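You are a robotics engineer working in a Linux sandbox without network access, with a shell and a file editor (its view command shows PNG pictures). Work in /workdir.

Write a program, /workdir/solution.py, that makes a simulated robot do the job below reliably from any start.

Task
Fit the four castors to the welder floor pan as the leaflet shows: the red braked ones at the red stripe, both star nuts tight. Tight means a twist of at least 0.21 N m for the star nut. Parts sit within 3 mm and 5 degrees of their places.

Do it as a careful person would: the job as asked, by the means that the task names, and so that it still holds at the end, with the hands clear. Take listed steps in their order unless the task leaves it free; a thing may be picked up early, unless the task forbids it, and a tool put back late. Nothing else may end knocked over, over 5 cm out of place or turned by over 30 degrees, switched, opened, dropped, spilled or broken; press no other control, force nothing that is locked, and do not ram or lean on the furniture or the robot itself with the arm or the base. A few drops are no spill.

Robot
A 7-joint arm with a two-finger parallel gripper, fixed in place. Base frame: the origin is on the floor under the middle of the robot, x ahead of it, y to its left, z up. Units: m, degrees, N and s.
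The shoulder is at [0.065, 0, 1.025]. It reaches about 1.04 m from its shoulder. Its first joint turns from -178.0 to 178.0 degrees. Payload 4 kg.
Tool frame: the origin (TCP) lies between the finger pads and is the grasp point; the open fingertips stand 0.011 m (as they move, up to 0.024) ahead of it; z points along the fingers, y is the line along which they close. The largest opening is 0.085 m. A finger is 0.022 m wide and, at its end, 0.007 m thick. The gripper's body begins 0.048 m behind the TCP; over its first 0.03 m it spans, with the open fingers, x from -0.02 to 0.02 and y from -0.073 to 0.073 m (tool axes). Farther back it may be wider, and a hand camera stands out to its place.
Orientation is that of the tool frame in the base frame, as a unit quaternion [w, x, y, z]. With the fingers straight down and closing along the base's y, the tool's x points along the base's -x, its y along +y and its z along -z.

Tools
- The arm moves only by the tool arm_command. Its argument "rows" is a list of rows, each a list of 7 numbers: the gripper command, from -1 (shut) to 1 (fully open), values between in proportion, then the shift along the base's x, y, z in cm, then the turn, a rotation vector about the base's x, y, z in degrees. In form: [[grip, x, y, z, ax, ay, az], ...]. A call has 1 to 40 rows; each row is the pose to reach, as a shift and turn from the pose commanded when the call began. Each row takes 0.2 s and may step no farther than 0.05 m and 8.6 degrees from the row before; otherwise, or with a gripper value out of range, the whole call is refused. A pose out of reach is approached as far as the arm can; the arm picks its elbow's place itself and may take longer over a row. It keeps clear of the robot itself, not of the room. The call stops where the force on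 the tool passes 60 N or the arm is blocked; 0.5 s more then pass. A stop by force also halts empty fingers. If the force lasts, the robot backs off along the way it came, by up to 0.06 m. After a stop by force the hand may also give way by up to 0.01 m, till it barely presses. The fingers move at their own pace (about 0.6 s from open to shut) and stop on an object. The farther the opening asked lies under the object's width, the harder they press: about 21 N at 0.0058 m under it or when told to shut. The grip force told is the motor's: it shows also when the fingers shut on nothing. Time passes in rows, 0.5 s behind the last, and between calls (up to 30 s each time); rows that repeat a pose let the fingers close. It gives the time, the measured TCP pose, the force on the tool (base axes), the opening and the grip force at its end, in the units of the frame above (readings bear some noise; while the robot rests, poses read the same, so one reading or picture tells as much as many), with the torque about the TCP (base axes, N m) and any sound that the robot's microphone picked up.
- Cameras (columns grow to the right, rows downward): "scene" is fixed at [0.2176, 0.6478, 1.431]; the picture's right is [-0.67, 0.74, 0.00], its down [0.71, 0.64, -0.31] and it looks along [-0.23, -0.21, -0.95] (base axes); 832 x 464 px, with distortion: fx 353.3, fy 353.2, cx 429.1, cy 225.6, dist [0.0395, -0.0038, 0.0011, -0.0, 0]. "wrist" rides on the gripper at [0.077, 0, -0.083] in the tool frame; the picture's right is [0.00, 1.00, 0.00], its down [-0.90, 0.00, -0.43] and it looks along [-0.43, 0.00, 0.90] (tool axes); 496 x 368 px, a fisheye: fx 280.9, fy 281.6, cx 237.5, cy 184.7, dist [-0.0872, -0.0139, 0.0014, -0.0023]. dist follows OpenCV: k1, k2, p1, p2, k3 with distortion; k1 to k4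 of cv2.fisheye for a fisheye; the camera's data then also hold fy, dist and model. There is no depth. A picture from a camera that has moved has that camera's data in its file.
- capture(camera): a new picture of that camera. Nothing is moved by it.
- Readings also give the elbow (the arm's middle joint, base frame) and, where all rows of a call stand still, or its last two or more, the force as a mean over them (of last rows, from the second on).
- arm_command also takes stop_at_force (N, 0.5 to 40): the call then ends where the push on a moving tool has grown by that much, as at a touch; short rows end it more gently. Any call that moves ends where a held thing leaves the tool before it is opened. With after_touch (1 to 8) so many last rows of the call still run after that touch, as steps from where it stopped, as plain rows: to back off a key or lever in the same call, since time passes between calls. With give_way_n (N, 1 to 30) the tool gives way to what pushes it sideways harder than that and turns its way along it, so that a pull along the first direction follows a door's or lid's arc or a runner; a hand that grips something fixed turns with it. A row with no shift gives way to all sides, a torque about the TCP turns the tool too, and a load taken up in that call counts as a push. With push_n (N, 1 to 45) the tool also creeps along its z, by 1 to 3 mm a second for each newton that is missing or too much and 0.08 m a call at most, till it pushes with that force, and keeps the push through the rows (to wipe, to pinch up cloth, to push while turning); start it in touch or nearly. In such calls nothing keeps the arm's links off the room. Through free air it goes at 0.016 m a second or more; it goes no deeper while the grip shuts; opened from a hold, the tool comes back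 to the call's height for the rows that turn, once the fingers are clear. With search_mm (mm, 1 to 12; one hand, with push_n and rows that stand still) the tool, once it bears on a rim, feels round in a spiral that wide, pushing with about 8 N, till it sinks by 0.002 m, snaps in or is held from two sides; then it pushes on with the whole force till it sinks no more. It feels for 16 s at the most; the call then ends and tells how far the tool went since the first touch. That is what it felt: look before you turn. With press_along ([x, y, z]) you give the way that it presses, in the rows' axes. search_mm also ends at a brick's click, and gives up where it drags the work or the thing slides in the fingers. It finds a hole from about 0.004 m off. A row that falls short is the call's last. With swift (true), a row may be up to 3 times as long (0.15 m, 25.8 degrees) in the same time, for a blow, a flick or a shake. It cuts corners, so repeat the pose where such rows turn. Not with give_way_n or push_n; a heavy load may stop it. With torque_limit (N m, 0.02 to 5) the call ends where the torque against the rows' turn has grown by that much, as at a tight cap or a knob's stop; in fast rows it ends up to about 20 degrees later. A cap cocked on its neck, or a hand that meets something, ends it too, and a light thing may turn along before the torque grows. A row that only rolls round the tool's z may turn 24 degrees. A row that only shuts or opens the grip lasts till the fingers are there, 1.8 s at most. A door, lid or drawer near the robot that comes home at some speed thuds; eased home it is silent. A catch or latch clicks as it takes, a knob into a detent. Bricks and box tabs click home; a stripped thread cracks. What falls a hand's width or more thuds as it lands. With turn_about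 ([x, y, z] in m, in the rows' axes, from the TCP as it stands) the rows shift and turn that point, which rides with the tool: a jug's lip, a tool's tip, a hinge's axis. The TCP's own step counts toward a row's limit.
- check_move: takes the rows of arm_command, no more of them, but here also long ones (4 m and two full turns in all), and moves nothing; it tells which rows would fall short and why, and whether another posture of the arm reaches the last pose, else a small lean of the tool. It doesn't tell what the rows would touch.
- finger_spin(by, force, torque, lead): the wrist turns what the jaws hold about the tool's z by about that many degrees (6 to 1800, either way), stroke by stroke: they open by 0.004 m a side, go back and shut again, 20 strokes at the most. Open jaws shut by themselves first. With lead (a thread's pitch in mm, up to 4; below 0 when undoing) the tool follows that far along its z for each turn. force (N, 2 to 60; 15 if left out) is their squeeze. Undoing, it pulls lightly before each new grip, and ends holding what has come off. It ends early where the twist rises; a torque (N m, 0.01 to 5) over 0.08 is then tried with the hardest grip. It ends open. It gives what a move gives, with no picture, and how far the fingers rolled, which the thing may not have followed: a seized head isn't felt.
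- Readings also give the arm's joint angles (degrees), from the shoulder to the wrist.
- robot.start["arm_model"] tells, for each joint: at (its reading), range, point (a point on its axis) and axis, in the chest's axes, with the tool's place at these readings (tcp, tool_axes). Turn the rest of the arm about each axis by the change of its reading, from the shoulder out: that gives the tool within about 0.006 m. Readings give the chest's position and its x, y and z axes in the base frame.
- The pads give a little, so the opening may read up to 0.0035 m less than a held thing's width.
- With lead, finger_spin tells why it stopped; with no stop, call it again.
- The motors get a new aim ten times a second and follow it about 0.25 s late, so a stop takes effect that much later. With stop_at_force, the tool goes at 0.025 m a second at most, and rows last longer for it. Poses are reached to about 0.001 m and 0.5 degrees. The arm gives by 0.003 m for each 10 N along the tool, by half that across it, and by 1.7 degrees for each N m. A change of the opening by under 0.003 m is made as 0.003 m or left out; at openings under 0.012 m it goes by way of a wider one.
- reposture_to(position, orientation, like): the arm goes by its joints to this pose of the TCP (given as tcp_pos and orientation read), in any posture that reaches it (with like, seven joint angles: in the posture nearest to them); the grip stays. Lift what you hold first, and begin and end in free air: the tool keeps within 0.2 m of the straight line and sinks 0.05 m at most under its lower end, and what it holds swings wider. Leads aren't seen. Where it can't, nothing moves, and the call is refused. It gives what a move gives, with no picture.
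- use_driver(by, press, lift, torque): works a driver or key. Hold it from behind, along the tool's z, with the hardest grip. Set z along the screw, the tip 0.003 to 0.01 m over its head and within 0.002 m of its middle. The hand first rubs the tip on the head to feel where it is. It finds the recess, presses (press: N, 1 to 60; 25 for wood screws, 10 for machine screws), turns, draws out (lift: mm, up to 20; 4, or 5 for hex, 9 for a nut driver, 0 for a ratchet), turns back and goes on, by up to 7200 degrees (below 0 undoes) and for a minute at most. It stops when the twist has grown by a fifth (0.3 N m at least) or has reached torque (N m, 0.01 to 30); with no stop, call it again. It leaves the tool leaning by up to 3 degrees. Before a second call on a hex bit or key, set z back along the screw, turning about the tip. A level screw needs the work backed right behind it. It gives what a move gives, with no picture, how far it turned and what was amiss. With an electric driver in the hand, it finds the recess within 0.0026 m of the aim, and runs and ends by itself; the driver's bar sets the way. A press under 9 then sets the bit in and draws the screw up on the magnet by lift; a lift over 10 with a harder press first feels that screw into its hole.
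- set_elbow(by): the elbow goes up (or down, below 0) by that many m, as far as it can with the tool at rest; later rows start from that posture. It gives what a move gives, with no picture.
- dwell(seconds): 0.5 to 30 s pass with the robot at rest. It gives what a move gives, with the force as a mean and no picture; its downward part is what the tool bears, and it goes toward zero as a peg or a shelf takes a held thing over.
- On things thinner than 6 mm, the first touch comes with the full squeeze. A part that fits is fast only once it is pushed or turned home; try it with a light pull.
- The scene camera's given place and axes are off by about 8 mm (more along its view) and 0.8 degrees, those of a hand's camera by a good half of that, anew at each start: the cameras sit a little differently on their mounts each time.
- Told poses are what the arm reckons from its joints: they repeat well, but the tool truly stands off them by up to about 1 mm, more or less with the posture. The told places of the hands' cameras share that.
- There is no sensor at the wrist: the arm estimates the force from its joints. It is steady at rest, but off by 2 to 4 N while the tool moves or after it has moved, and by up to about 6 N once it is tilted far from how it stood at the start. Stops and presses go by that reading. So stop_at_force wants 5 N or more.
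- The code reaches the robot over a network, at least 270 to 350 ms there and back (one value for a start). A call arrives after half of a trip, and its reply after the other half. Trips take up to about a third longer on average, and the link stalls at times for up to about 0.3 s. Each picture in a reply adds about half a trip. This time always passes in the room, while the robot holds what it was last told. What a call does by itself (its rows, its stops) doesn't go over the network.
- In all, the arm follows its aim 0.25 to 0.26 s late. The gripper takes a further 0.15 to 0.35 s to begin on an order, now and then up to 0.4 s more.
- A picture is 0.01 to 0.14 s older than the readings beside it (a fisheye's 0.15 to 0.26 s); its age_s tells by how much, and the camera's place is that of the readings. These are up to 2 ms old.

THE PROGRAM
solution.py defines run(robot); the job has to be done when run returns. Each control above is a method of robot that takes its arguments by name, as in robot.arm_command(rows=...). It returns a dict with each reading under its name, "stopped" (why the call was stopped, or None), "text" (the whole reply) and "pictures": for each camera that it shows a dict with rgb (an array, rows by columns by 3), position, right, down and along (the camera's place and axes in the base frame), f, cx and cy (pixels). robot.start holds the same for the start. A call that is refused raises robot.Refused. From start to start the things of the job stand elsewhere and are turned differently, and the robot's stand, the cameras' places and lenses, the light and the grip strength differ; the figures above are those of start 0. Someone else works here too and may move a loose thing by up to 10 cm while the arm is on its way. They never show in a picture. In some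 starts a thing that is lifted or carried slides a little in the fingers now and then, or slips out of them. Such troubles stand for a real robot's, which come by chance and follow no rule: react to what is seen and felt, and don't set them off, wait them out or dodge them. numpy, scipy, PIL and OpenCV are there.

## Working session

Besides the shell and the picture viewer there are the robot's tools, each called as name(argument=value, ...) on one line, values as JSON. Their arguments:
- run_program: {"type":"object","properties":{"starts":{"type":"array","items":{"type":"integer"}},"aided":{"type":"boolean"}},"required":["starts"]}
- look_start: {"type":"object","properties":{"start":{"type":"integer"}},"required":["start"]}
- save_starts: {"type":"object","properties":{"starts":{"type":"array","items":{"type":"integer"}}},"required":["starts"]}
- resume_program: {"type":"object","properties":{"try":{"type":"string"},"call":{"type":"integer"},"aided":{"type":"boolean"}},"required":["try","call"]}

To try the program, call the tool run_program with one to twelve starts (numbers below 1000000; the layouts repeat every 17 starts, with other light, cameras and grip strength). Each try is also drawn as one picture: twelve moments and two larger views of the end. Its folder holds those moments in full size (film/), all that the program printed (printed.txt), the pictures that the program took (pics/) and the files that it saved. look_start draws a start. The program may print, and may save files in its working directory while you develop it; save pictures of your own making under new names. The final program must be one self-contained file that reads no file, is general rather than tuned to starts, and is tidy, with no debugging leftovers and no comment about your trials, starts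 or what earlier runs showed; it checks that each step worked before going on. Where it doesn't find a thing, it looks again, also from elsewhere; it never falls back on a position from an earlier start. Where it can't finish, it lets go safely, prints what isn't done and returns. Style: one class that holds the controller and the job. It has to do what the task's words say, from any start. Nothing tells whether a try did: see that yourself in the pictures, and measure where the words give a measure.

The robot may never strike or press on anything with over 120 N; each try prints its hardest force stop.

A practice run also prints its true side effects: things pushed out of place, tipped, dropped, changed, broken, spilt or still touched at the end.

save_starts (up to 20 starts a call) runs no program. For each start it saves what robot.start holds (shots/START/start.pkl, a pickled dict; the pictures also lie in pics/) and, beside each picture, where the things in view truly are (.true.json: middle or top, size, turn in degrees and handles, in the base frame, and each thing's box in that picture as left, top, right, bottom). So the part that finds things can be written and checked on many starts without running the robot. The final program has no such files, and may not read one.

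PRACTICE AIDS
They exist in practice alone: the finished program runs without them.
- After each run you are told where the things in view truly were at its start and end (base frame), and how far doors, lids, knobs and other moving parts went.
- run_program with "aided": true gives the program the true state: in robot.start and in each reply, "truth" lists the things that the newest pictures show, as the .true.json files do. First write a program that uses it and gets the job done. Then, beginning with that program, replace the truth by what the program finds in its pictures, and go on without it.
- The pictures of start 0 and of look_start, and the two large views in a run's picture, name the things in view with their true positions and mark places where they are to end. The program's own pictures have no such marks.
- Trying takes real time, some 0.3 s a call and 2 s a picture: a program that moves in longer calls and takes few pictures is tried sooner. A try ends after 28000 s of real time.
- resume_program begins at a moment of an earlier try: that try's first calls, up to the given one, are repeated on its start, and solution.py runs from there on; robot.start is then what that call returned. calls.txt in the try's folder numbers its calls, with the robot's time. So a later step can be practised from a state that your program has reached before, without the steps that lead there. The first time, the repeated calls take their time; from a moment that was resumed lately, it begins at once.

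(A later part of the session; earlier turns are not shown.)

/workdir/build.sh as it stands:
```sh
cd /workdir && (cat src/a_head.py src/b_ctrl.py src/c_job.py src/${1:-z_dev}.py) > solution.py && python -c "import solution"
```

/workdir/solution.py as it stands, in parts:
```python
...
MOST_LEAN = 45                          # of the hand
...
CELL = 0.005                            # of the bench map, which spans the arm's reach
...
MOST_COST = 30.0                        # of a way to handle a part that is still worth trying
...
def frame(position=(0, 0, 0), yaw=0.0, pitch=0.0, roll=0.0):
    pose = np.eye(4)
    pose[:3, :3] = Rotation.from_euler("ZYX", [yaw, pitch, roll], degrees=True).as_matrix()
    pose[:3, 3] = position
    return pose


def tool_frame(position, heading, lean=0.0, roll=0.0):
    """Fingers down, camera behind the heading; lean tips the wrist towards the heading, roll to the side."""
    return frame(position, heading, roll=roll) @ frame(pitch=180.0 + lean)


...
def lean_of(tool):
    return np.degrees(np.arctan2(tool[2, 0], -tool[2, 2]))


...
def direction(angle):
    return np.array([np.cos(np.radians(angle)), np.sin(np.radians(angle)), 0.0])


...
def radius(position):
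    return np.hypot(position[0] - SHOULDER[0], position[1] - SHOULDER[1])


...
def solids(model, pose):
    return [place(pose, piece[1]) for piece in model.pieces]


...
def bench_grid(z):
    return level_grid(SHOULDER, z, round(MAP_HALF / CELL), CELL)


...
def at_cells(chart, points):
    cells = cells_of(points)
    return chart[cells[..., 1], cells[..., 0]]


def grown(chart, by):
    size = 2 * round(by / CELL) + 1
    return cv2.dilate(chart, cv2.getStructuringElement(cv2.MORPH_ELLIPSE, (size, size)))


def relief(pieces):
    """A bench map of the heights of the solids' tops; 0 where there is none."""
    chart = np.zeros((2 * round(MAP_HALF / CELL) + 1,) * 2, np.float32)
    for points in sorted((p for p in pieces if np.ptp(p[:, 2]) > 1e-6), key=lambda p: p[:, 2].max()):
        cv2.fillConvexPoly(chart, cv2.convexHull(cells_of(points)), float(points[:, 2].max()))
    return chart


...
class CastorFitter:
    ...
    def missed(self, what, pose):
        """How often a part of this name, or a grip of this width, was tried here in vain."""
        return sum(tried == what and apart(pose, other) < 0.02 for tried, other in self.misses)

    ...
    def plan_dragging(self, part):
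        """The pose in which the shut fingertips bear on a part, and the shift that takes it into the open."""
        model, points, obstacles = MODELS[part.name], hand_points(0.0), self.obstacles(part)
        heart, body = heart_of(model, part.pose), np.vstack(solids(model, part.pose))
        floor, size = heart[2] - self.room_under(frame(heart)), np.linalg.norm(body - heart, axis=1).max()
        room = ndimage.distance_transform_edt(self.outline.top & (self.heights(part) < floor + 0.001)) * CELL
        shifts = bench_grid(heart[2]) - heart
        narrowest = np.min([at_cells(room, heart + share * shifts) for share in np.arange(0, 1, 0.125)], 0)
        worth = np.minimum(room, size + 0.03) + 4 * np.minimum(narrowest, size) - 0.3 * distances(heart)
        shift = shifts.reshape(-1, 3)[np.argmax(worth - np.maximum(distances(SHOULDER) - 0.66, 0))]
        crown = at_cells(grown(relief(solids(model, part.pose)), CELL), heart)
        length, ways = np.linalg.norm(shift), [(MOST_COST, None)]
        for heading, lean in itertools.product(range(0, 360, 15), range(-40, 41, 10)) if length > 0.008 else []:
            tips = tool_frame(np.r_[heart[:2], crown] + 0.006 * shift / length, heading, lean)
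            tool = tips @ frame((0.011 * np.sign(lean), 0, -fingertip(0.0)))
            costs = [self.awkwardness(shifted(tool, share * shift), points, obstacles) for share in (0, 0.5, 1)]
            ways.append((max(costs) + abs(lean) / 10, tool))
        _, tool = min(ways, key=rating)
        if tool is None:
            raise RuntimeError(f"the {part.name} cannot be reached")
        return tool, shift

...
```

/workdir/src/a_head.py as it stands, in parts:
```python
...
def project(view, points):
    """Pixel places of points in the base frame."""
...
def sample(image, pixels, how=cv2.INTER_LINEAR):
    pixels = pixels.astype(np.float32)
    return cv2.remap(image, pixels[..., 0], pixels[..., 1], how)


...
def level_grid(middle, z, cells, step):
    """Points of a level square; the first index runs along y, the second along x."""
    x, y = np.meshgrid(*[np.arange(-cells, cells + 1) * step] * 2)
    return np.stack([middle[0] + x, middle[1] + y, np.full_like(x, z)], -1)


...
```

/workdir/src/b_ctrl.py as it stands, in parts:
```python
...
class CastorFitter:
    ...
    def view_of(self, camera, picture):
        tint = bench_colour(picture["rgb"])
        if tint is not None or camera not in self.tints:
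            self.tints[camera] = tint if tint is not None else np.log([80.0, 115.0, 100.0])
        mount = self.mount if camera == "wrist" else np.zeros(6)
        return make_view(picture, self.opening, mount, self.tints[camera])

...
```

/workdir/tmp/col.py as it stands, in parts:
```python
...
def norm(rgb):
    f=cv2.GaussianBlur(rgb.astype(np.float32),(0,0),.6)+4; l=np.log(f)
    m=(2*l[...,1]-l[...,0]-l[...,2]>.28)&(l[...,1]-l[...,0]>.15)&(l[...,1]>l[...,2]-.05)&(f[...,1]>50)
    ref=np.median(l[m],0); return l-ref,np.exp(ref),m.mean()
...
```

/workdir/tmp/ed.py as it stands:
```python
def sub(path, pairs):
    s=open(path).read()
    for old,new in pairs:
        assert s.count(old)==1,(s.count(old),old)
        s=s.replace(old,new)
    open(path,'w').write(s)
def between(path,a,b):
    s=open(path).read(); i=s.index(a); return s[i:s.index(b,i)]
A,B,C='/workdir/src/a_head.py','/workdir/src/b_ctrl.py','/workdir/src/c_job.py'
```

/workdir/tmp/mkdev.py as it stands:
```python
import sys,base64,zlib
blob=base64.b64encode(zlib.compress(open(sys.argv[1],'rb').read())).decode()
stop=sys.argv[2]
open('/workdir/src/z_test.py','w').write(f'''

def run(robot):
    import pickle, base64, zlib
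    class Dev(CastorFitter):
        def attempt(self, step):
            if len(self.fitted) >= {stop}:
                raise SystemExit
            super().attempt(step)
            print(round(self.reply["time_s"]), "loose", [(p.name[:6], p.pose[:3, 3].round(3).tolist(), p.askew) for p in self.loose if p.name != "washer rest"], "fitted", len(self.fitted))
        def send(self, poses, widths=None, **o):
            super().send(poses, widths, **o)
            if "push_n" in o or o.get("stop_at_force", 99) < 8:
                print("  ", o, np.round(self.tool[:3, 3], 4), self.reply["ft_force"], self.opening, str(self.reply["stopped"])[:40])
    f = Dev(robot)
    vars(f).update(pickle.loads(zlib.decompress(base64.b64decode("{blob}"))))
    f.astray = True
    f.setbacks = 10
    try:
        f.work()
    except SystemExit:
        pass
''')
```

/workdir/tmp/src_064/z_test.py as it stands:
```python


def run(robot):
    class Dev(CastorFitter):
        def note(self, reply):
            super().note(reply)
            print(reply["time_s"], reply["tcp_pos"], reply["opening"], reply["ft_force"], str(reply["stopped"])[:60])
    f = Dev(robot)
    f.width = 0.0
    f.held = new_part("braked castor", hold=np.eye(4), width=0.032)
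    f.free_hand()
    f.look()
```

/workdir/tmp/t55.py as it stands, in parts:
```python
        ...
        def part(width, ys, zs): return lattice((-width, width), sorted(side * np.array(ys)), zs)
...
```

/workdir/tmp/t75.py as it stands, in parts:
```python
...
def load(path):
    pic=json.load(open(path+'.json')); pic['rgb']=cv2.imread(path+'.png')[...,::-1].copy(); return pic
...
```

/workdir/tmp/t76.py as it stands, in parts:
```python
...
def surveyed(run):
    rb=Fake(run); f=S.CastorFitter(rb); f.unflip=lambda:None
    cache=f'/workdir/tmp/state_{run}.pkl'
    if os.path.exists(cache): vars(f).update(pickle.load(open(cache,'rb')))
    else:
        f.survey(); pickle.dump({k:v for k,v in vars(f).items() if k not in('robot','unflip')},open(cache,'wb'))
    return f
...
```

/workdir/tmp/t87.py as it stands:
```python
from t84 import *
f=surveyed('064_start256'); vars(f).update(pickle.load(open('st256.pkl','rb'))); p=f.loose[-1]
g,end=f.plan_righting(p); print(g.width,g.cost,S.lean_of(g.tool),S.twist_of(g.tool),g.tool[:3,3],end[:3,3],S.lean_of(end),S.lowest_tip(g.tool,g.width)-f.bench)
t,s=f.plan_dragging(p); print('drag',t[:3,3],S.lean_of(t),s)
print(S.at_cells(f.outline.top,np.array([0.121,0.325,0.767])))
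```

```bash
cd /workdir/tmp; export OMP_NUM_THREADS=1 OPENBLAS_NUM_THREADS=1; python - <<'EOF'
from ed import *
old=between(C,"        shifts = bench_grid(heart[2]) - heart\n","            tool = tips @ frame(")
sub(C,[(old,'''        shifts = np.vstack([np.outer(np.arange(0.025, 0.1, 0.01), direction(angle)) for angle in range(0, 360, 15)])
        rooms = at_cells(room, heart + np.multiply.outer(np.linspace(0, 1, 9), shifts))
        worth = np.minimum(rooms[-1], size + 0.03) + 0.1 * rooms[-1] + 4 * np.minimum(rooms.min(0), size)
        worth -= 0.3 * np.linalg.norm(shifts, axis=1) + np.maximum(np.abs(radius((heart + shifts).T) - 0.57) - 0.09, 0)
        shift, ways = shifts[worth.argmax()], [(MOST_COST, None)]
        crown = np.r_[heart[:2], at_cells(grown(relief(solids(model, part.pose)), CELL), heart)]
        for heading, lean in itertools.product(range(0, 360, 15), range(-MOST_LEAN, MOST_LEAN + 1, 5)):
            tips = tool_frame(crown + 0.006 * shift / np.linalg.norm(shift), heading, lean)
''')])
EOF
cd ..; sh build.sh z_final; awk 'length>120' solution.py; cd tmp; cat > t90.py <<'EOF'
from t76 import *
import time
for path in sorted(glob.glob('none_*.pkl')):
    run,loose,fitted=pickle.load(open(path,'rb')); f=surveyed(run); f.loose,f.fitted=loose,fitted; t0=time.time()
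    try: t,s=f.plan_dragging(loose[-1]); print(path,t[:3,3].round(3),round(S.lean_of(t)),s.round(3),round(time.time()-t0,1))
    except RuntimeError as e: print(path,e)
EOF
python t90.py; (python t87.py > o1.txt & python t83.py > o2.txt; wait); grep drag o1.txt o2.txt; rm none_*; (python t86.py 5 300 "clamp bar" > o1.txt 2>&1 & python t86.py 6 300 "clamp bar,star nut,plain castor" > o2.txt 2>&1; wait); cat o1.txt o2.txt | grep -v "^drag"; cd ..; sed -n '/def plan_dragging/,/return tool, shift/p' solution.py
```

```text
none_3_272.pkl [0.282 0.378 0.78 ] -5 [-0.067  0.067  0.   ] 0.9
none_3_42.pkl [0.519 0.238 0.78 ] 0 [-0.012  0.022  0.   ] 0.7
none_4_178.pkl [0.346 0.818 0.806] 35 [-0.067 -0.067  0.   ] 0.2
o1.txt:drag [0.185 0.737 0.793] 15.000000000000002 [ 0.074 -0.043  0.   ]
o2.txt:drag [0.356 0.297 0.781] -7.016709298534876e-15 [ 0.082 -0.048  0.   ]
o2.txt:drag [0.344 0.284 0.771] -7.016709298534876e-15 -45.483553198634354 [0.092 0.025 0.   ]
o2.txt:drag [0.432 0.462 0.777] 4.999999999999988 40.142998283918956 [-0.025  0.025  0.   ]
[(('mp bar', 'drag'), 15), (('mp bar', 'grip 0.017'), 114), (('mp bar', 'grip 0.026'), 171)]
[(('ar nut', 'drag'), 2), (('ar nut', 'grip 0.013'), 11), (('ar nut', 'grip 0.028'), 86), (('castor', 'drag'), 16), (('castor', 'grip 0.020'), 44), (('castor', 'grip 0.050'), 47), (('castor', 'grip 0.069'), 9), (('mp bar', 'drag'), 2), (('mp bar', 'grip 0.017'), 29), (('mp bar', 'grip 0.026'), 54)]
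    def plan_dragging(self, part):
        """The pose in which the shut fingertips bear on a part, and the shift that takes it into the open."""
        model, points, obstacles = MODELS[part.name], hand_points(0.0), self.obstacles(part)
        heart, body = heart_of(model, part.pose), np.vstack(solids(model, part.pose))
        floor, size = heart[2] - self.room_under(frame(heart)), np.linalg.norm(body - heart, axis=1).max()
        room = ndimage.distance_transform_edt(self.outline.top & (self.heights(part) < floor + 0.001)) * CELL
        shifts = np.vstack([np.outer(np.arange(0.025, 0.1, 0.01), direction(angle)) for angle in range(0, 360, 15)])
        rooms = at_cells(room, heart + np.multiply.outer(np.linspace(0, 1, 9), shifts))
        worth = np.minimum(rooms[-1], size + 0.03) + 0.1 * rooms[-1] + 4 * np.minimum(rooms.min(0), size)
        worth -= 0.3 * np.linalg.norm(shifts, axis=1) + np.maximum(np.abs(radius((heart + shifts).T) - 0.57) - 0.09, 0)
        shift, ways = shifts[worth.argmax()], [(MOST_COST, None)]
        crown = np.r_[heart[:2], at_cells(grown(relief(solids(model, part.pose)), CELL), heart)]
        for heading, lean in itertools.product(range(0, 360, 15), range(-MOST_LEAN, MOST_LEAN + 1, 5)):
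            tips = tool_frame(crown + 0.006 * shift / np.linalg.norm(shift), heading, lean)
            tool = tips @ frame((0.011 * np.sign(lean), 0, -fingertip(0.0)))
            costs = [self.awkwardness(shifted(tool, share * shift), points, obstacles) for share in (0, 0.5, 1)]
            ways.append((max(costs) + abs(lean) / 10, tool))
        _, tool = min(ways, key=rating)
        if tool is None:
            raise RuntimeError(f"the {part.name} cannot be reached")
        return tool, shift
```

```bash
cd /workdir; cat runs/039_start227/printed.txt | head -3; awk '$2>912 && $2<925' runs/039_start227/calls.txt; cat runs/039_start231/printed.txt | head -3; awk '$2>468 && $2<480' runs/039_start231/calls.txt; ls -d runs/*_start227 runs/*_start231; for r in runs/*_start227 runs/*_start231; do echo $r $(grep -c . $r/calls.txt) $(grep -i -m1 "resum\|repeat" $r/calls.txt); done; cd tmp; python mkdev.py dev_231.pkl 8; cd ..; sh build.sh z_test
```

```text
Setback after 156 s: the arm did not get through (stopped in row 5: the held thing left the tool; the commanded pose is now the measured one)
Setback after 309 s: no braked castor was found
Setback after 780 s: the arm did not get through (stopped in row 6: the held thing left the tool; the commanded pose is now the measured one)
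415 913.8 s arm_command
416 915.8 s arm_command
417 917.0 s arm_command
418 917.3 s capture
419 919.2 s arm_command
420 921.6 s arm_command
421 923.2 s arm_command
422 924.9 s arm_command
Setback after 475 s: the washer does not sit in its place
Setback after 556 s: no washer can be reached
Setback after 592 s: no washer can be reached
251 468.2 s arm_command
252 470.2 s arm_command
253 471.6 s arm_command
254 472.6 s arm_command
255 474.6 s arm_command
256 474.9 s capture
257 476.7 s arm_command
258 478.3 s arm_command
runs/039_start227
runs/039_start231
runs/040_start231
runs/041_start231
runs/042_start231
runs/043_start227
runs/044_start231
runs/045_start231
runs/046_start231
runs/039_start227 983
runs/043_start227 590
runs/039_start231 553
runs/040_start231 253
runs/041_start231 252
runs/042_start231 433
runs/044_start231 445
runs/045_start231 512
runs/046_start231 393
```

resume_program(try="039_start231", call=256)

```text
start 231: the program ran to its end; ended at 1015 s after 265 calls; force stops 0; side effects: none; picture: runs/068_start231/film.png
truly, at the start (base frame, m): welder floor pan middle [0.4, 0.513, 0.756], turned -45.0 degrees; braked castor middle [0.45, 0.306, 0.732], turned 45.0 degrees; braked castor middle [0.135, 0.685, 0.732], turned -41.0 degrees; clamp bar middle [0.211, 0.586, 0.739], turned -73.0 degrees; wide washer middle [0.297, 0.323, 0.746], turned -42.0 degrees; plain castor middle [0.282, 0.78, 0.732], turned 105.0 degrees; plain castor middle [0.59, 0.417, 0.732], turned 145.0 degrees; clamp bar middle [0.477, 0.186, 0.739], turned 30.0 degrees; wide washer middle [0.34, 0.284, 0.746], turned -42.0 degrees; star nut middle [0.221, 0.331, 0.736], turned -85.0 degrees; star nut middle [0.267, 0.381, 0.736], turned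 89.0 degrees; braked castor wheel middle [0.46, 0.316, 0.771], turned to -0.0 degrees (shut 0.0, open 360.0); braked castor fork middle [0.453, 0.31, 0.752], turned to 0.0 degrees (shut 0.0, open 360.0); braked castor pedal middle [0.474, 0.33, 0.742], turned to -0.0 degrees (shut 0.0, open 24.0); washer rest middle [0.318, 0.304, 0.737], turned -42.0 degrees; plain castor wheel middle [0.578, 0.425, 0.771], turned to -0.0 degrees (shut 0.0, open 360.0)
truly, at the end (base frame, m): welder floor pan middle [0.399, 0.513, 0.756], turned -45.0 degrees; braked castor middle [0.383, 0.623, 0.752], turned 45.0 degrees; braked castor middle [0.289, 0.53, 0.752], turned -135.0 degrees; clamp bar middle [0.336, 0.577, 0.761], turned -44.0 degrees; wide washer middle [0.336, 0.576, 0.77], turned 114.0 degrees; plain castor middle [0.509, 0.496, 0.752], turned 45.0 degrees; plain castor middle [0.416, 0.403, 0.752], turned -135.0 degrees; clamp bar middle [0.463, 0.449, 0.761], turned 137.0 degrees; wide washer middle [0.463, 0.449, 0.77], turned 6.0 degrees; star nut middle [0.221, 0.331, 0.736], turned -85.0 degrees; braked castor wheel middle [0.392, 0.633, 0.791], turned to 0.1 degrees (shut 0.0, open 360.0); braked castor wheel middle [0.279, 0.52, 0.791], turned to -0.4 degrees (shut 0.0, open 360.0); braked castor fork middle [0.386, 0.627, 0.772], turned to 0.1 degrees (shut 0.0, open 360.0); braked castor fork middle [0.286, 0.527, 0.772], turned to -0.2 degrees (shut 0.0, open 360.0); braked castor pedal middle [0.407, 0.648, 0.762], turned to -0.0 degrees (shut 0.0, open 24.0); braked castor pedal middle [0.265, 0.506, 0.762], turned to -0.0 degrees (shut 0.0, open 24.0)
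truly, parts that move: braked castor wheel turns from 0 (shut) to 360 (open) degrees: -0 at the start, -0.4 to 0.1 on the way, -0.4 at the end; braked castor fork turns from 0 (shut) to 360 (open) degrees: 0 at the start, -0.8 to 0.1 on the way, -0.2 at the end; braked castor pedal turns from 0 (shut) to 24 (open) degrees: -0 at the start, -0 to -0 on the way, -0 at the end; plain castor wheel turns from 0 (shut) to 360 (open) degrees: -0 at the start, -0.3 to 0.5 on the way, -0.3 at the end; plain castor fork turns from 0 (shut) to 360 (open) degrees: 0 at the start, -0.7 to 0 on the way, -0.4 at the end; braked castor wheel turns from 0 (shut) to 360 (open) degrees: -0.1 at the start, -0.1 to -0.1 on the way, -0.1 at the end; braked castor wheel turns from 0 (shut) to 360 (open) degrees: -0 at the start, -0 to -0 on the way, -0 at the end; braked castor wheel turns from 0 (shut) to 360 (open) degrees: -0.1 at the start, -0.1 to -0.1 on the way, -0.1 at the end
-2.5, 0.2, 2.7] 0.0 stopped in row 18: the force on the tool
   {'push_n': 6, 'press_along': [0, 0, -1]} [0.4051 0.4853 0.7749] [0.8, -1.4, 6.9] 0.0 None
613 loose [('star n', [0.266, 0.38, 0.73], False), ('washer', [0.436, 0.449, 0.75], False)] fitted 7
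   {'stop_at_force': 5} [0.4272 0.4614 0.7789] [-1.1, -0.2, 1.4] 0.0 stopped in row 17: the force on the tool
   {'push_n': 6, 'press_along': [0, 0, -1]} [0.4051 0.4844 0.7748] [0.7, -3.8, 5.9] 0.0 None
684 loose [('star n', [0.266, 0.38, 0.73], False), ('washer', [0.436, 0.449, 0.75], False)] fitted 7
   {'stop_at_force': 5} [0.4274 0.4612 0.7796] [-2.1, 0.8, 2.6] 0.0 stopped in row 17: the force on the tool
   {'push_n': 6, 'press_along': [0, 0, -1]} [0.4049 0.4856 0.7753] [0.2, -3.2, 6.3] 0.0 None
754 loose [('star n', [0.266, 0.38, 0.73], False), ('washer', [0.436, 0.449, 0.75], False)] fitted 7
   {'stop_at_force': 5} [0.4273 0.4612 0.7794] [-1.3, 0.4, 3.2] 0.0 stopped in row 18: the force on the tool
   {'push_n': 6, 'press_along': [0, 0, -1]} [0.4046 0.4851 0.7751] [1.3, -0.5, 7.0] 0.0 None
823 loose [('star n', [0.266, 0.38, 0.73], False), ('washer', [0.434, 0.448, 0.75], False)] fitted 7
   {'stop_at_force': 5} [0.4227 0.4565 0.7792] [-2.6, 0.4, 2.1] 0.0 stopped in row 18: the force on the tool
   {'push_n': 6, 'press_along': [0, 0, -1]} [0.4059 0.486  0.777 ] [-2.7, -1.5, 6.5] 0.0 None
888 loose [('star n', [0.266, 0.38, 0.73], False), ('washer', [0.418, 0.477, 0.75], False)] fitted 7
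   {'stop_at_force': 5} [0.4177 0.4798 0.7759] [-1.6, 0.1, 0.8] 0.0288 stopped in row 11: the force on the tool
   {'push_n': 6, 'press_along': [0, 0, -1]} [0.4178 0.4799 0.7758] [-2.8, -1.7, 6.9] 0.0293 None
   {'push_n': 6, 'press_along': [0, 0, -1]} [0.4172 0.4807 0.7789] [-3.0, -0.1, 0.7] 0.0 stopped in row 1: the held thing left th
Setback after 918 s: the fingers missed the washer
918 loose [('star n', [0.266, 0.38, 0.73], False)] fitted 7
950 loose [('star n', [0.266, 0.38, 0.73], False), ('washer', [0.418, 0.478, 0.75], False)] fitted 7
   {'stop_at_force': 5} [0.4189 0.4827 0.7756] [-1.0, -0.1, 2.2] 0.0288 stopped in row 12: the force on the tool
   {'push_n': 6, 'press_along': [0, 0, -1]} [0.4191 0.4829 0.7755] [-1.9, -1.1, 6.8] 0.0288 None
   {'push_n': 6, 'press_along': [0, 0, -1]} [0.4185 0.4829 0.7761] [-1.2, -0.6, 5.6] 0.0229 None
   {'stop_at_force': 7} [0.3376 0.5781 0.7957] [-2.7, 0.9, 0.8] 0.0229 stopped in row 23: the force on the tool
1015 loose [('star n', [0.266, 0.38, 0.73], False)] fitted 8
```

```bash
cd /workdir/tmp; python mkdev.py dev_227.pkl 6; cd ..; sh build.sh z_test
```

```text
(no output)
```

resume_program(try="039_start227", call=420)

```text
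start 227: the program ran to its end; ended at 1460 s after 249 calls; force stops 0; side effects: none; picture: runs/069_start227/film.png
truly, at the start (base frame, m): welder floor pan middle [0.364, 0.478, 0.756], turned 132.0 degrees; braked castor middle [0.503, 0.299, 0.732], turned -166.0 degrees; braked castor middle [0.216, 0.626, 0.732], turned 174.0 degrees; clamp bar middle [0.187, 0.454, 0.739], turned 55.0 degrees; wide washer middle [0.22, 0.374, 0.746], turned -45.0 degrees; plain castor middle [0.29, 0.769, 0.732], turned 98.0 degrees; plain castor middle [0.629, 0.364, 0.732], turned 155.0 degrees; clamp bar middle [0.384, 0.235, 0.739], turned -80.0 degrees; wide washer middle [0.261, 0.333, 0.746], turned -45.0 degrees; star nut middle [0.142, 0.405, 0.736], turned -27.0 degrees; star nut middle [0.326, 0.297, 0.736], turned 37.0 degrees; braked castor wheel middle [0.489, 0.295, 0.771], turned to -0.0 degrees (shut 0.0, open 360.0); braked castor fork middle [0.498, 0.297, 0.752], turned to 0.0 degrees (shut 0.0, open 360.0); braked castor pedal middle [0.469, 0.291, 0.742], turned to -0.0 degrees (shut 0.0, open 24.0); plain castor wheel middle [0.617, 0.369, 0.771], turned to -0.0 degrees (shut 0.0, open 360.0); plain castor fork middle [0.625, 0.366, 0.752], turned to 0.0 degrees (shut 0.0, open 360.0)
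truly, at the end (base frame, m): welder floor pan middle [0.363, 0.477, 0.756], turned 133.0 degrees; braked castor middle [0.376, 0.366, 0.752], turned -137.0 degrees; braked castor middle [0.472, 0.456, 0.752], turned 43.0 degrees; clamp bar middle [0.423, 0.411, 0.761], turned 134.0 degrees; wide washer middle [0.22, 0.374, 0.746], turned -45.0 degrees; plain castor middle [0.35, 0.587, 0.752], turned 43.0 degrees; plain castor middle [0.253, 0.498, 0.752], turned -137.0 degrees; clamp bar middle [0.301, 0.543, 0.761], turned 134.0 degrees; wide washer middle [0.261, 0.333, 0.746], turned -45.0 degrees; star nut middle [0.142, 0.405, 0.736], turned -27.0 degrees; star nut middle [0.305, 0.282, 0.736], turned 25.0 degrees; braked castor wheel middle [0.365, 0.357, 0.791], turned to 1.7 degrees (shut 0.0, open 360.0); braked castor wheel middle [0.482, 0.465, 0.791], turned to 13.8 degrees (shut 0.0, open 360.0); braked castor fork middle [0.372, 0.362, 0.772], turned to -1.6 degrees (shut 0.0, open 360.0); braked castor fork middle [0.475, 0.459, 0.772], turned to 0.9 degrees (shut 0.0, open 360.0); braked castor pedal middle [0.35, 0.343, 0.762], turned to -0.0 degrees (shut 0.0, open 24.0)
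truly, parts that move: braked castor wheel turns from 0 (shut) to 360 (open) degrees: -0 at the start, -11.2 to 46.6 on the way, 1.7 at the end; braked castor fork turns from 0 (shut) to 360 (open) degrees: 0 at the start, -1.6 to 15.2 on the way, -1.6 at the end; braked castor pedal turns from 0 (shut) to 24 (open) degrees: -0 at the start, -0 to 0.1 on the way, -0 at the end; plain castor wheel turns from 0 (shut) to 360 (open) degrees: -0 at the start, -2 to 0.5 on the way, 0.5 at the end; plain castor fork turns from 0 (shut) to 360 (open) degrees: 0 at the start, -0.7 to 0.2 on the way, -0.3 at the end; braked castor wheel turns from 0 (shut) to 360 (open) degrees: -0 at the start, -0 to -0 on the way, -0 at the end; braked castor wheel turns from 0 (shut) to 360 (open) degrees: -0 at the start, -0 to -0 on the way, -0 at the end; braked castor wheel turns from 0 (shut) to 360 (open) degrees: 0.2 at the start, 0.2 to 0.2 on the way, 0.2 at the end
986 loose [('clamp ', [0.187, 0.454, 0.73], False), ('star n', [0.143, 0.405, 0.73], False), ('star n', [0.306, 0.282, 0.73], False), ('washer', [0.261, 0.333, 0.745], False), ('washer', [0.22, 0.374, 0.745], False), ('clamp ', [0.351, 0.308, 0.742], np.True_)] fitted 4
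   {'stop_at_force': 7} [0.4399 0.2438 0.7656] [-3.5, 0.1, -0.7] 0.0248 stopped in row 13: the force on the tool
1059 loose [('clamp ', [0.187, 0.454, 0.73], False), ('star n', [0.143, 0.405, 0.73], False), ('star n', [0.306, 0.282, 0.73], False), ('washer', [0.261, 0.333, 0.745], False), ('washer', [0.22, 0.374, 0.745], False), ('clamp ', [0.433, 0.239, 0.73], False)] fitted 4
   {'stop_at_force': 7} [0.4237 0.4108 0.7777] [-0.5, 0.6, -1.6] 0.0255 stopped in row 39: the force on the tool
Setback after 1132 s: the clamp bar does not sit in its place
1132 loose [('clamp ', [0.187, 0.454, 0.73], False), ('star n', [0.143, 0.405, 0.73], False), ('star n', [0.306, 0.282, 0.73], False), ('washer', [0.261, 0.333, 0.745], False), ('washer', [0.22, 0.374, 0.745], False)] fitted 4
1281 loose [('clamp ', [0.187, 0.454, 0.73], False), ('star n', [0.305, 0.282, 0.73], False), ('star n', [0.143, 0.405, 0.73], False), ('washer', [0.261, 0.332, 0.745], False), ('washer', [0.22, 0.374, 0.745], False), ('clamp ', [0.424, 0.412, 0.751], np.True_)] fitted 4
   {'stop_at_force': 7} [0.5204 0.3207 0.7581] [1.5, 1.0, -0.7] 0.0259 stopped in row 14: the force on the tool
1348 loose [('clamp ', [0.187, 0.454, 0.73], False), ('star n', [0.305, 0.282, 0.73], False), ('star n', [0.143, 0.405, 0.73], False), ('washer', [0.261, 0.332, 0.745], False), ('washer', [0.22, 0.374, 0.745], False), ('clamp ', [0.52, 0.32, 0.73], np.False_)] fitted 4
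   {'stop_at_force': 7} [0.3015 0.5429 0.7776] [0.7, 1.9, 0.3] 0.0255 stopped in row 39: the force on the tool
1403 loose [('clamp ', [0.187, 0.454, 0.73], False), ('star n', [0.305, 0.282, 0.73], False), ('star n', [0.143, 0.405, 0.73], False), ('washer', [0.261, 0.332, 0.745], False), ('washer', [0.22, 0.374, 0.745], False)] fitted 5
   {'stop_at_force': 7} [0.4238 0.4114 0.7813] [-0.8, 1.0, 1.5] 0.0255 stopped in row 37: the force on the tool
1459 loose [('star n', [0.305, 0.282, 0.73], False), ('star n', [0.143, 0.405, 0.73], False), ('washer', [0.261, 0.332, 0.745], False), ('washer', [0.22, 0.374, 0.745], False)] fitted 6
```

```bash
cd /workdir; sh build.sh z_final; tail -3 solution.py
```

```text
def run(robot):
    CastorFitter(robot).work()
```

```bash
cd /workdir; for r in 044 045 046; do echo == $r; cut -c1-150 runs/${r}_start231/printed.txt | head -12; done; echo == 068; cut -c1-150 runs/068_start231/printed.txt | head -5; cd tmp; python - <<'EOF'
import glob,cv2,numpy as np
from t76 import *
run='068_start231'
p=sorted(glob.glob(f'/workdir/runs/{run}/pics/*wrist.png'),key=lambda p:int(p.split('/')[-1].split('_')[0])); print(len(p))
f=surveyed('039_start231'); ims=[]
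for q in p:
    v=f.view_of('wrist',load(q[:-4])); c=np.array([0.436,0.449,0.752]); px=S.project(v,c)
    if S.sample(v.clear,px[None,None])[0,0]>0.5 and np.linalg.norm(v.position-c)<0.31:
        g=S.level_grid(c,0.752,200,0.0003); im=S.sample(v.rgb,S.project(v,g),cv2.INTER_CUBIC)[::-1].copy(); cv2.putText(im,q.split('/')[-1],(5,20),0,0.6,(255,255,0)); ims.append(im)
print(len(ims)); ims=ims[:8]; ims+=[ims[0]*0]*(8-len(ims))
cv2.imwrite('m.png',np.vstack([np.hstack(ims[:4]),np.hstack(ims[4:])])[...,::-1])
EOF
```

```text
== 044
ask (0.021,) push 4
    down 0.774 [-1.6, -0.3, 4.9] 0.0288 0.0 None
    shut 0.7773 [-1.8, 1.7, 4.0] 0.018 2.5 None
    lifted 0.7817 [-1.0, 0.5, 1.2] 0.0185 0.1 stopped in row 3: the held thing lef
    ([0.42, 0.475, 0.751], 180)
ask (0.0225,) push 4
    down 0.7741 [-2.4, -1.3, 4.3] 0.0293 0.0 None
    shut 0.7747 [-2.3, -1.3, 4.7] 0.0229 11.7 None
    lifted 0.7808 [-2.4, -0.4, 1.2] 0.022 0.2 stopped in row 3: the held thing lef
    ([0.421, 0.474, 0.751], 180)
ask (0.021, 0.0) push 4
    down 0.7742 [-0.8, -2.1, 5.0] 0.0293 0.1 None
== 045
(0.023,) 4 0 0.029: down z-0.5 F4 o28.8 g0  | shut z0.3 F4 o22.9 g6  | lifted z5.5 F-0 o24.0 g0  | ([0.402, 0.51, 0.751], 180)
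(0.0225,) 8 0 0.029: down z0.1 F8 o29.3 g1  | shut z0.4 F1 o22.9 g1 LEFT | lifted z7.7 F0 o22.9 g2  | ([0.402, 0.51, 0.759], 179)
(0.022,) 12 0 0.029: down z0.0 F13 o29.3 g1  | shut z0.5 F12 o22.9 g1  | lifted z0.8 F1 o22.9 g1  | ([0.402, 0.508, 0.752], 179)
(0.0,) 20 0 0.029: down z-0.1 F20 o29.3 g3  | shut z0.5 F20 o22.9 g38  | lifted z0.4 F9 o22.9 g38  | ([0.401, 0.511, 0.751], 180)
(0.0225,) 6 30 0.029: down z0.5 F7 o28.8 g0  | shut z0.6 F6 o22.9 g12  | lifted z4.5 F1 o22.9 g13  | ([0.401, 0.507, 0.755], 179)
(0.0,) 6 30 0.029: down z-0.4 F7 o29.3 g0  | shut z0.0 F6 o22.9 g38  | lifted z4.8 F1 o22.9 g38  | ([0.4, 0.507, 0.756], 179)
(0.0225,) 6 10 0.029: down z0.4 F7 o28.8 g0  | shut z0.8 F6 o22.9 g10  | lifted z5.8 F1 o22.9 g10  | ([0.399, 0.507, 0.756], 179)
(0.0,) 6 10 0.029: down z-0.3 F5 o29.3 g1  | shut z0.3 F5 o22.9 g37  | lifted z5.0 F0 o22.9 g38  | ([0.397, 0.506, 0.756], 179)
(0.0225,) 6 45 0.029: down z0.5 F6 o29.3 g1  | shut z0.8 F4 o22.9 g2  | lifted z6.0 F1 o22.9 g2  | ([0.397, 0.507, 0.757], 179)
(0.0,) 6 45 0.029: down z0.5 F7 o28.8 g1  | shut z0.9 F6 o22.9 g38  | lifted z5.1 F0 o22.9 g38  | ([0.397, 0.507, 0.756], 179)
== 046
504 loose [('star n', [0.266, 0.38, 0.73], False), ('washer', [0.339, 0.283, 0.745], False), ('washer', [0.436, 0.45, 0.75], False)] fitted 6
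   {'stop_at_force': 7} [0.4625 0.4489 0.7935] [-2.9, -0.3, 0.2] 0.024 None
552 loose [('star n', [0.266, 0.38, 0.73], False), ('washer', [0.436, 0.45, 0.75], False)] fitted 7
   {'stop_at_force': 5} [0.433  0.4553 0.7803] [-2.4, 0.1, 2.3] 0.0 stopped in row 17: the force on the tool
   {'push_n': 6, 'press_along': [0, 0, -1]} [0.4131 0.4842 0.7736] [-1.2, -1.5, 5.2] 0.0 None
608 loose [('star n', [0.266, 0.38, 0.73], False), ('washer', [0.433, 0.451, 0.75], False)] fitted 7
   {'stop_at_force': 5} [0.4245 0.4529 0.778 ] [-1.0, -1.1, 1.8] 0.0 stopped in row 19: the force on the tool
   {'push_n': 6, 'press_along': [0, 0, -1]} [0.4078 0.482  0.7777] [0.4, -1.9, 6.0] 0.0 None
667 loose [('star n', [0.266, 0.38, 0.73], False), ('washer', [0.416, 0.48, 0.75], False)] fitted 7
   {'stop_at_force': 5} [0.4173 0.4833 0.7758] [-2.2, 0.4, 3.9] 0.0288 stopped in row 11: the force on the tool
   {'push_n': 6, 'press_along': [0, 0, -1]} [0.4175 0.4836 0.7757] [-2.6, -0.1, 6.6] 0.0293 None
   {'push_n': 6, 'press_along': [0, 0, -1]} [0.4177 0.4839 0.7766] [-1.8, 1.6, 5.9] 0.0229 None
== 068
505 loose [('star n', [0.267, 0.38, 0.73], False), ('washer', [0.339, 0.283, 0.745], False), ('washer', [0.436, 0.45, 0.75], False)] fitted 6
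   {'stop_at_force': 7} [0.4624 0.4485 0.7935] [-2.3, -0.4, 1.0] 0.0235 None
556 loose [('star n', [0.267, 0.38, 0.73], False), ('washer', [0.436, 0.45, 0.75], False)] fitted 7
   {'stop_at_force': 5} [0.4276 0.4617 0.779 ] [-2.5, 0.2, 2.7] 0.0 stopped in row 18: the force on the tool
   {'push_n': 6, 'press_along': [0, 0, -1]} [0.4051 0.4853 0.7749] [0.8, -1.4, 6.9] 0.0 None
61
25
```

View /workdir/tmp/m.png

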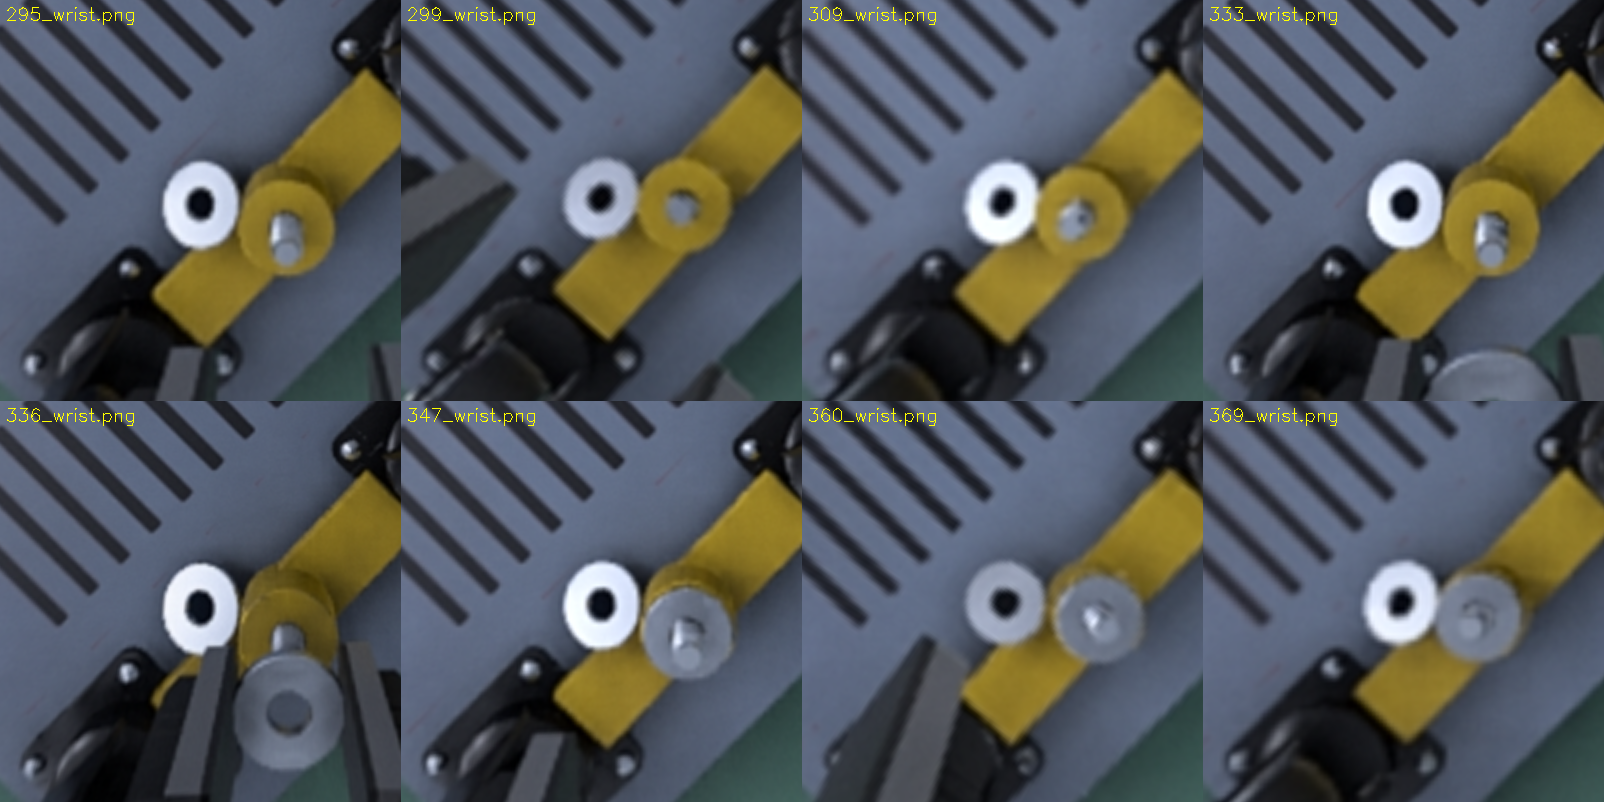

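```bash
cd /workdir/tmp; export OMP_NUM_THREADS=1 OPENBLAS_NUM_THREADS=1; python - <<'EOF'
from ed import *
sub(C,[("""        for heading, lean in itertools.product(range(0, 360, 15), range(-MOST_LEAN, MOST_LEAN + 1, 5)):
            tips = tool_frame(crown + 0.006 * shift / np.linalg.norm(shift), heading, lean)
""","""        ahead = 0.003 * (-self.missed("drag", part.pose) % 3)       # each attempt bears on another spot
        for heading, lean in itertools.product(range(0, 360, 15), range(-40, 41, 10)):
            tips = tool_frame(crown + ahead * shift / np.linalg.norm(shift), heading, lean)
""")])
EOF
python -c "print([0.003*(-k%3) for k in (1,2,3,4)])"; python mkdev.py dev_231.pkl 8; cd ..; sh build.sh z_test; awk 'length>120' solution.py | cut -c1-60
```

```text
[0.006, 0.003, 0.0, 0.006]
            print(round(self.reply["time_s"]), "loose", [(p.
                print("  ", o, np.round(self.tool[:3, 3], 4)
    vars(f).update(pickle.loads(zlib.decompress(base64.b64de
```

resume_program(try="039_start231", call=256)

```text
start 231: the program ran to its end; ended at 841 s after 196 calls; force stops 0; side effects: none; picture: runs/070_start231/film.png
truly, at the start (base frame, m): welder floor pan middle [0.4, 0.513, 0.756], turned -45.0 degrees; braked castor middle [0.45, 0.306, 0.732], turned 45.0 degrees; braked castor middle [0.135, 0.685, 0.732], turned -41.0 degrees; clamp bar middle [0.211, 0.586, 0.739], turned -73.0 degrees; wide washer middle [0.297, 0.323, 0.746], turned -42.0 degrees; plain castor middle [0.282, 0.78, 0.732], turned 105.0 degrees; plain castor middle [0.59, 0.417, 0.732], turned 145.0 degrees; clamp bar middle [0.477, 0.186, 0.739], turned 30.0 degrees; wide washer middle [0.34, 0.284, 0.746], turned -42.0 degrees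; star nut middle [0.221, 0.331, 0.736], turned -85.0 degrees; star nut middle [0.267, 0.381, 0.736], turned 89.0 degrees; braked castor wheel middle [0.46, 0.316, 0.771], turned to -0.0 degrees (shut 0.0, open 360.0); braked castor fork middle [0.453, 0.31, 0.752], turned to 0.0 degrees (shut 0.0, open 360.0); braked castor pedal middle [0.474, 0.33, 0.742], turned to -0.0 degrees (shut 0.0, open 24.0); washer rest middle [0.318, 0.304, 0.737], turned -42.0 degrees; plain castor wheel middle [0.578, 0.425, 0.771], turned to -0.0 degrees (shut 0.0, open 360.0)
truly, at the end (base frame, m): welder floor pan middle [0.399, 0.513, 0.756], turned -45.0 degrees; braked castor middle [0.383, 0.623, 0.752], turned 45.0 degrees; braked castor middle [0.289, 0.53, 0.752], turned -135.0 degrees; clamp bar middle [0.336, 0.577, 0.761], turned -44.0 degrees; wide washer middle [0.42, 0.48, 0.751], turned 153.0 degrees; plain castor middle [0.509, 0.496, 0.752], turned 45.0 degrees; plain castor middle [0.416, 0.403, 0.752], turned -135.0 degrees; clamp bar middle [0.463, 0.449, 0.761], turned 137.0 degrees; wide washer middle [0.336, 0.577, 0.77], turned 19.0 degrees; star nut middle [0.221, 0.331, 0.736], turned -85.0 degrees; star nut middle [0.267, 0.381, 0.736], turned 89.0 degrees; plain castor wheel middle [0.406, 0.393, 0.791], turned to -0.3 degrees (shut 0.0, open 360.0); plain castor fork middle [0.413, 0.399, 0.772], turned to -0.4 degrees (shut 0.0, open 360.0); plain castor wheel middle [0.519, 0.505, 0.791], turned to 0.5 degrees (shut 0.0, open 360.0); plain castor fork middle [0.513, 0.499, 0.772], turned to -0.7 degrees (shut 0.0, open 360.0); braked castor wheel middle [0.279, 0.52, 0.791], turned to -0.4 degrees (shut 0.0, open 360.0)
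truly, parts that move: braked castor wheel turns from 0 (shut) to 360 (open) degrees: -0 at the start, -0.4 to 0.1 on the way, -0.4 at the end; braked castor fork turns from 0 (shut) to 360 (open) degrees: 0 at the start, -0.2 to 0.1 on the way, -0.2 at the end; braked castor pedal turns from 0 (shut) to 24 (open) degrees: -0 at the start, -0 to -0 on the way, -0 at the end; plain castor wheel turns from 0 (shut) to 360 (open) degrees: -0 at the start, -0.3 to 0.5 on the way, -0.3 at the end; plain castor wheel turns from 0 (shut) to 360 (open) degrees: 0.5 at the start, 0.5 to 0.5 on the way, 0.5 at the end; plain castor wheel turns from 0 (shut) to 360 (open) degrees: -0.3 at the start, -0.3 to -0.3 on the way, -0.3 at the end; plain castor fork turns from 0 (shut) to 360 (open) degrees: -0.7 at the start, -0.7 to -0.7 on the way, -0.7 at the end; plain castor fork turns from 0 (shut) to 360 (open) degrees: -0.4 at the start, -0.4 to -0.4 on the way, -0.4 at the end
), ('washer', [0.436, 0.45, 0.75], False)] fitted 7
   {'stop_at_force': 5} [0.4317 0.4545 0.7809] [-2.5, 0.7, 0.1] 0.0 stopped in row 16: the force on the tool
   {'push_n': 6, 'press_along': [0, 0, -1]} [0.4082 0.4777 0.7765] [0.1, -1.3, 6.0] 0.0 None
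619 loose [('star n', [0.266, 0.38, 0.73], False), ('washer', [0.416, 0.469, 0.75], False)] fitted 7
   {'stop_at_force': 5} [0.4164 0.4721 0.776 ] [-2.5, 0.6, 0.9] 0.0288 stopped in row 12: the force on the tool
   {'push_n': 6, 'press_along': [0, 0, -1]} [0.4169 0.4723 0.7758] [-2.6, 0.1, 6.3] 0.0288 None
   {'push_n': 6, 'press_along': [0, 0, -1]} [0.4187 0.4732 0.7783] [-2.8, -0.6, 2.5] 0.0 stopped in row 1: the held thing left th
Setback after 650 s: the fingers missed the washer
650 loose [('star n', [0.266, 0.38, 0.73], False)] fitted 7
684 loose [('star n', [0.266, 0.38, 0.73], False), ('washer', [0.403, 0.466, 0.75], False)] fitted 7
   {'stop_at_force': 5} [0.4018 0.4688 0.7758] [-1.9, 1.6, 1.2] 0.0288 stopped in row 11: the force on the tool
   {'push_n': 6, 'press_along': [0, 0, -1]} [0.402  0.469  0.7756] [-2.6, 0.1, 7.0] 0.0293 None
   {'push_n': 6, 'press_along': [0, 0, -1]} [0.4031 0.47   0.7782] [-2.1, 0.4, 6.1] 0.0 None
Setback after 716 s: the fingers missed the washer
716 loose [('star n', [0.266, 0.38, 0.73], False)] fitted 7
748 loose [('star n', [0.266, 0.38, 0.73], False), ('washer', [0.408, 0.471, 0.75], False)] fitted 7
   {'stop_at_force': 5} [0.4079 0.4735 0.7758] [-3.3, 1.3, 5.4] 0.0288 stopped in row 11: the force on the tool
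   {'push_n': 6, 'press_along': [0, 0, -1]} [0.4081 0.4736 0.7758] [-3.4, 1.5, 7.1] 0.0288 None
   {'push_n': 6, 'press_along': [0, 0, -1]} [0.4078 0.4742 0.778 ] [-3.4, 2.0, 6.2] 0.0 None
Setback after 778 s: the fingers missed the washer
778 loose [('star n', [0.266, 0.38, 0.73], False)] fitted 7
809 loose [('star n', [0.266, 0.38, 0.73], False), ('washer', [0.421, 0.478, 0.75], False)] fitted 7
   {'stop_at_force': 5} [0.421  0.4813 0.7758] [-1.9, -0.5, 0.9] 0.0288 stopped in row 11: the force on the tool
   {'push_n': 6, 'press_along': [0, 0, -1]} [0.4212 0.4815 0.7757] [-3.4, -2.1, 7.0] 0.0293 None
   {'push_n': 6, 'press_along': [0, 0, -1]} [0.4221 0.4822 0.778 ] [-0.5, 0.9, 6.3] 0.0 None
Setback after 837 s: the fingers missed the washer
837 loose [('star n', [0.266, 0.38, 0.73], False)] fitted 7
841 loose [('star n', [0.266, 0.38, 0.73], False)] fitted 7
Not done: fit a washer, fit a star nut, fit a star nut, tighten a star nut, tighten a star nut
```

```bash
cd /workdir; sh build.sh z_final; awk 'length>120' solution.py; tail -3 solution.py
```

```text
def run(robot):
    CastorFitter(robot).work()
```

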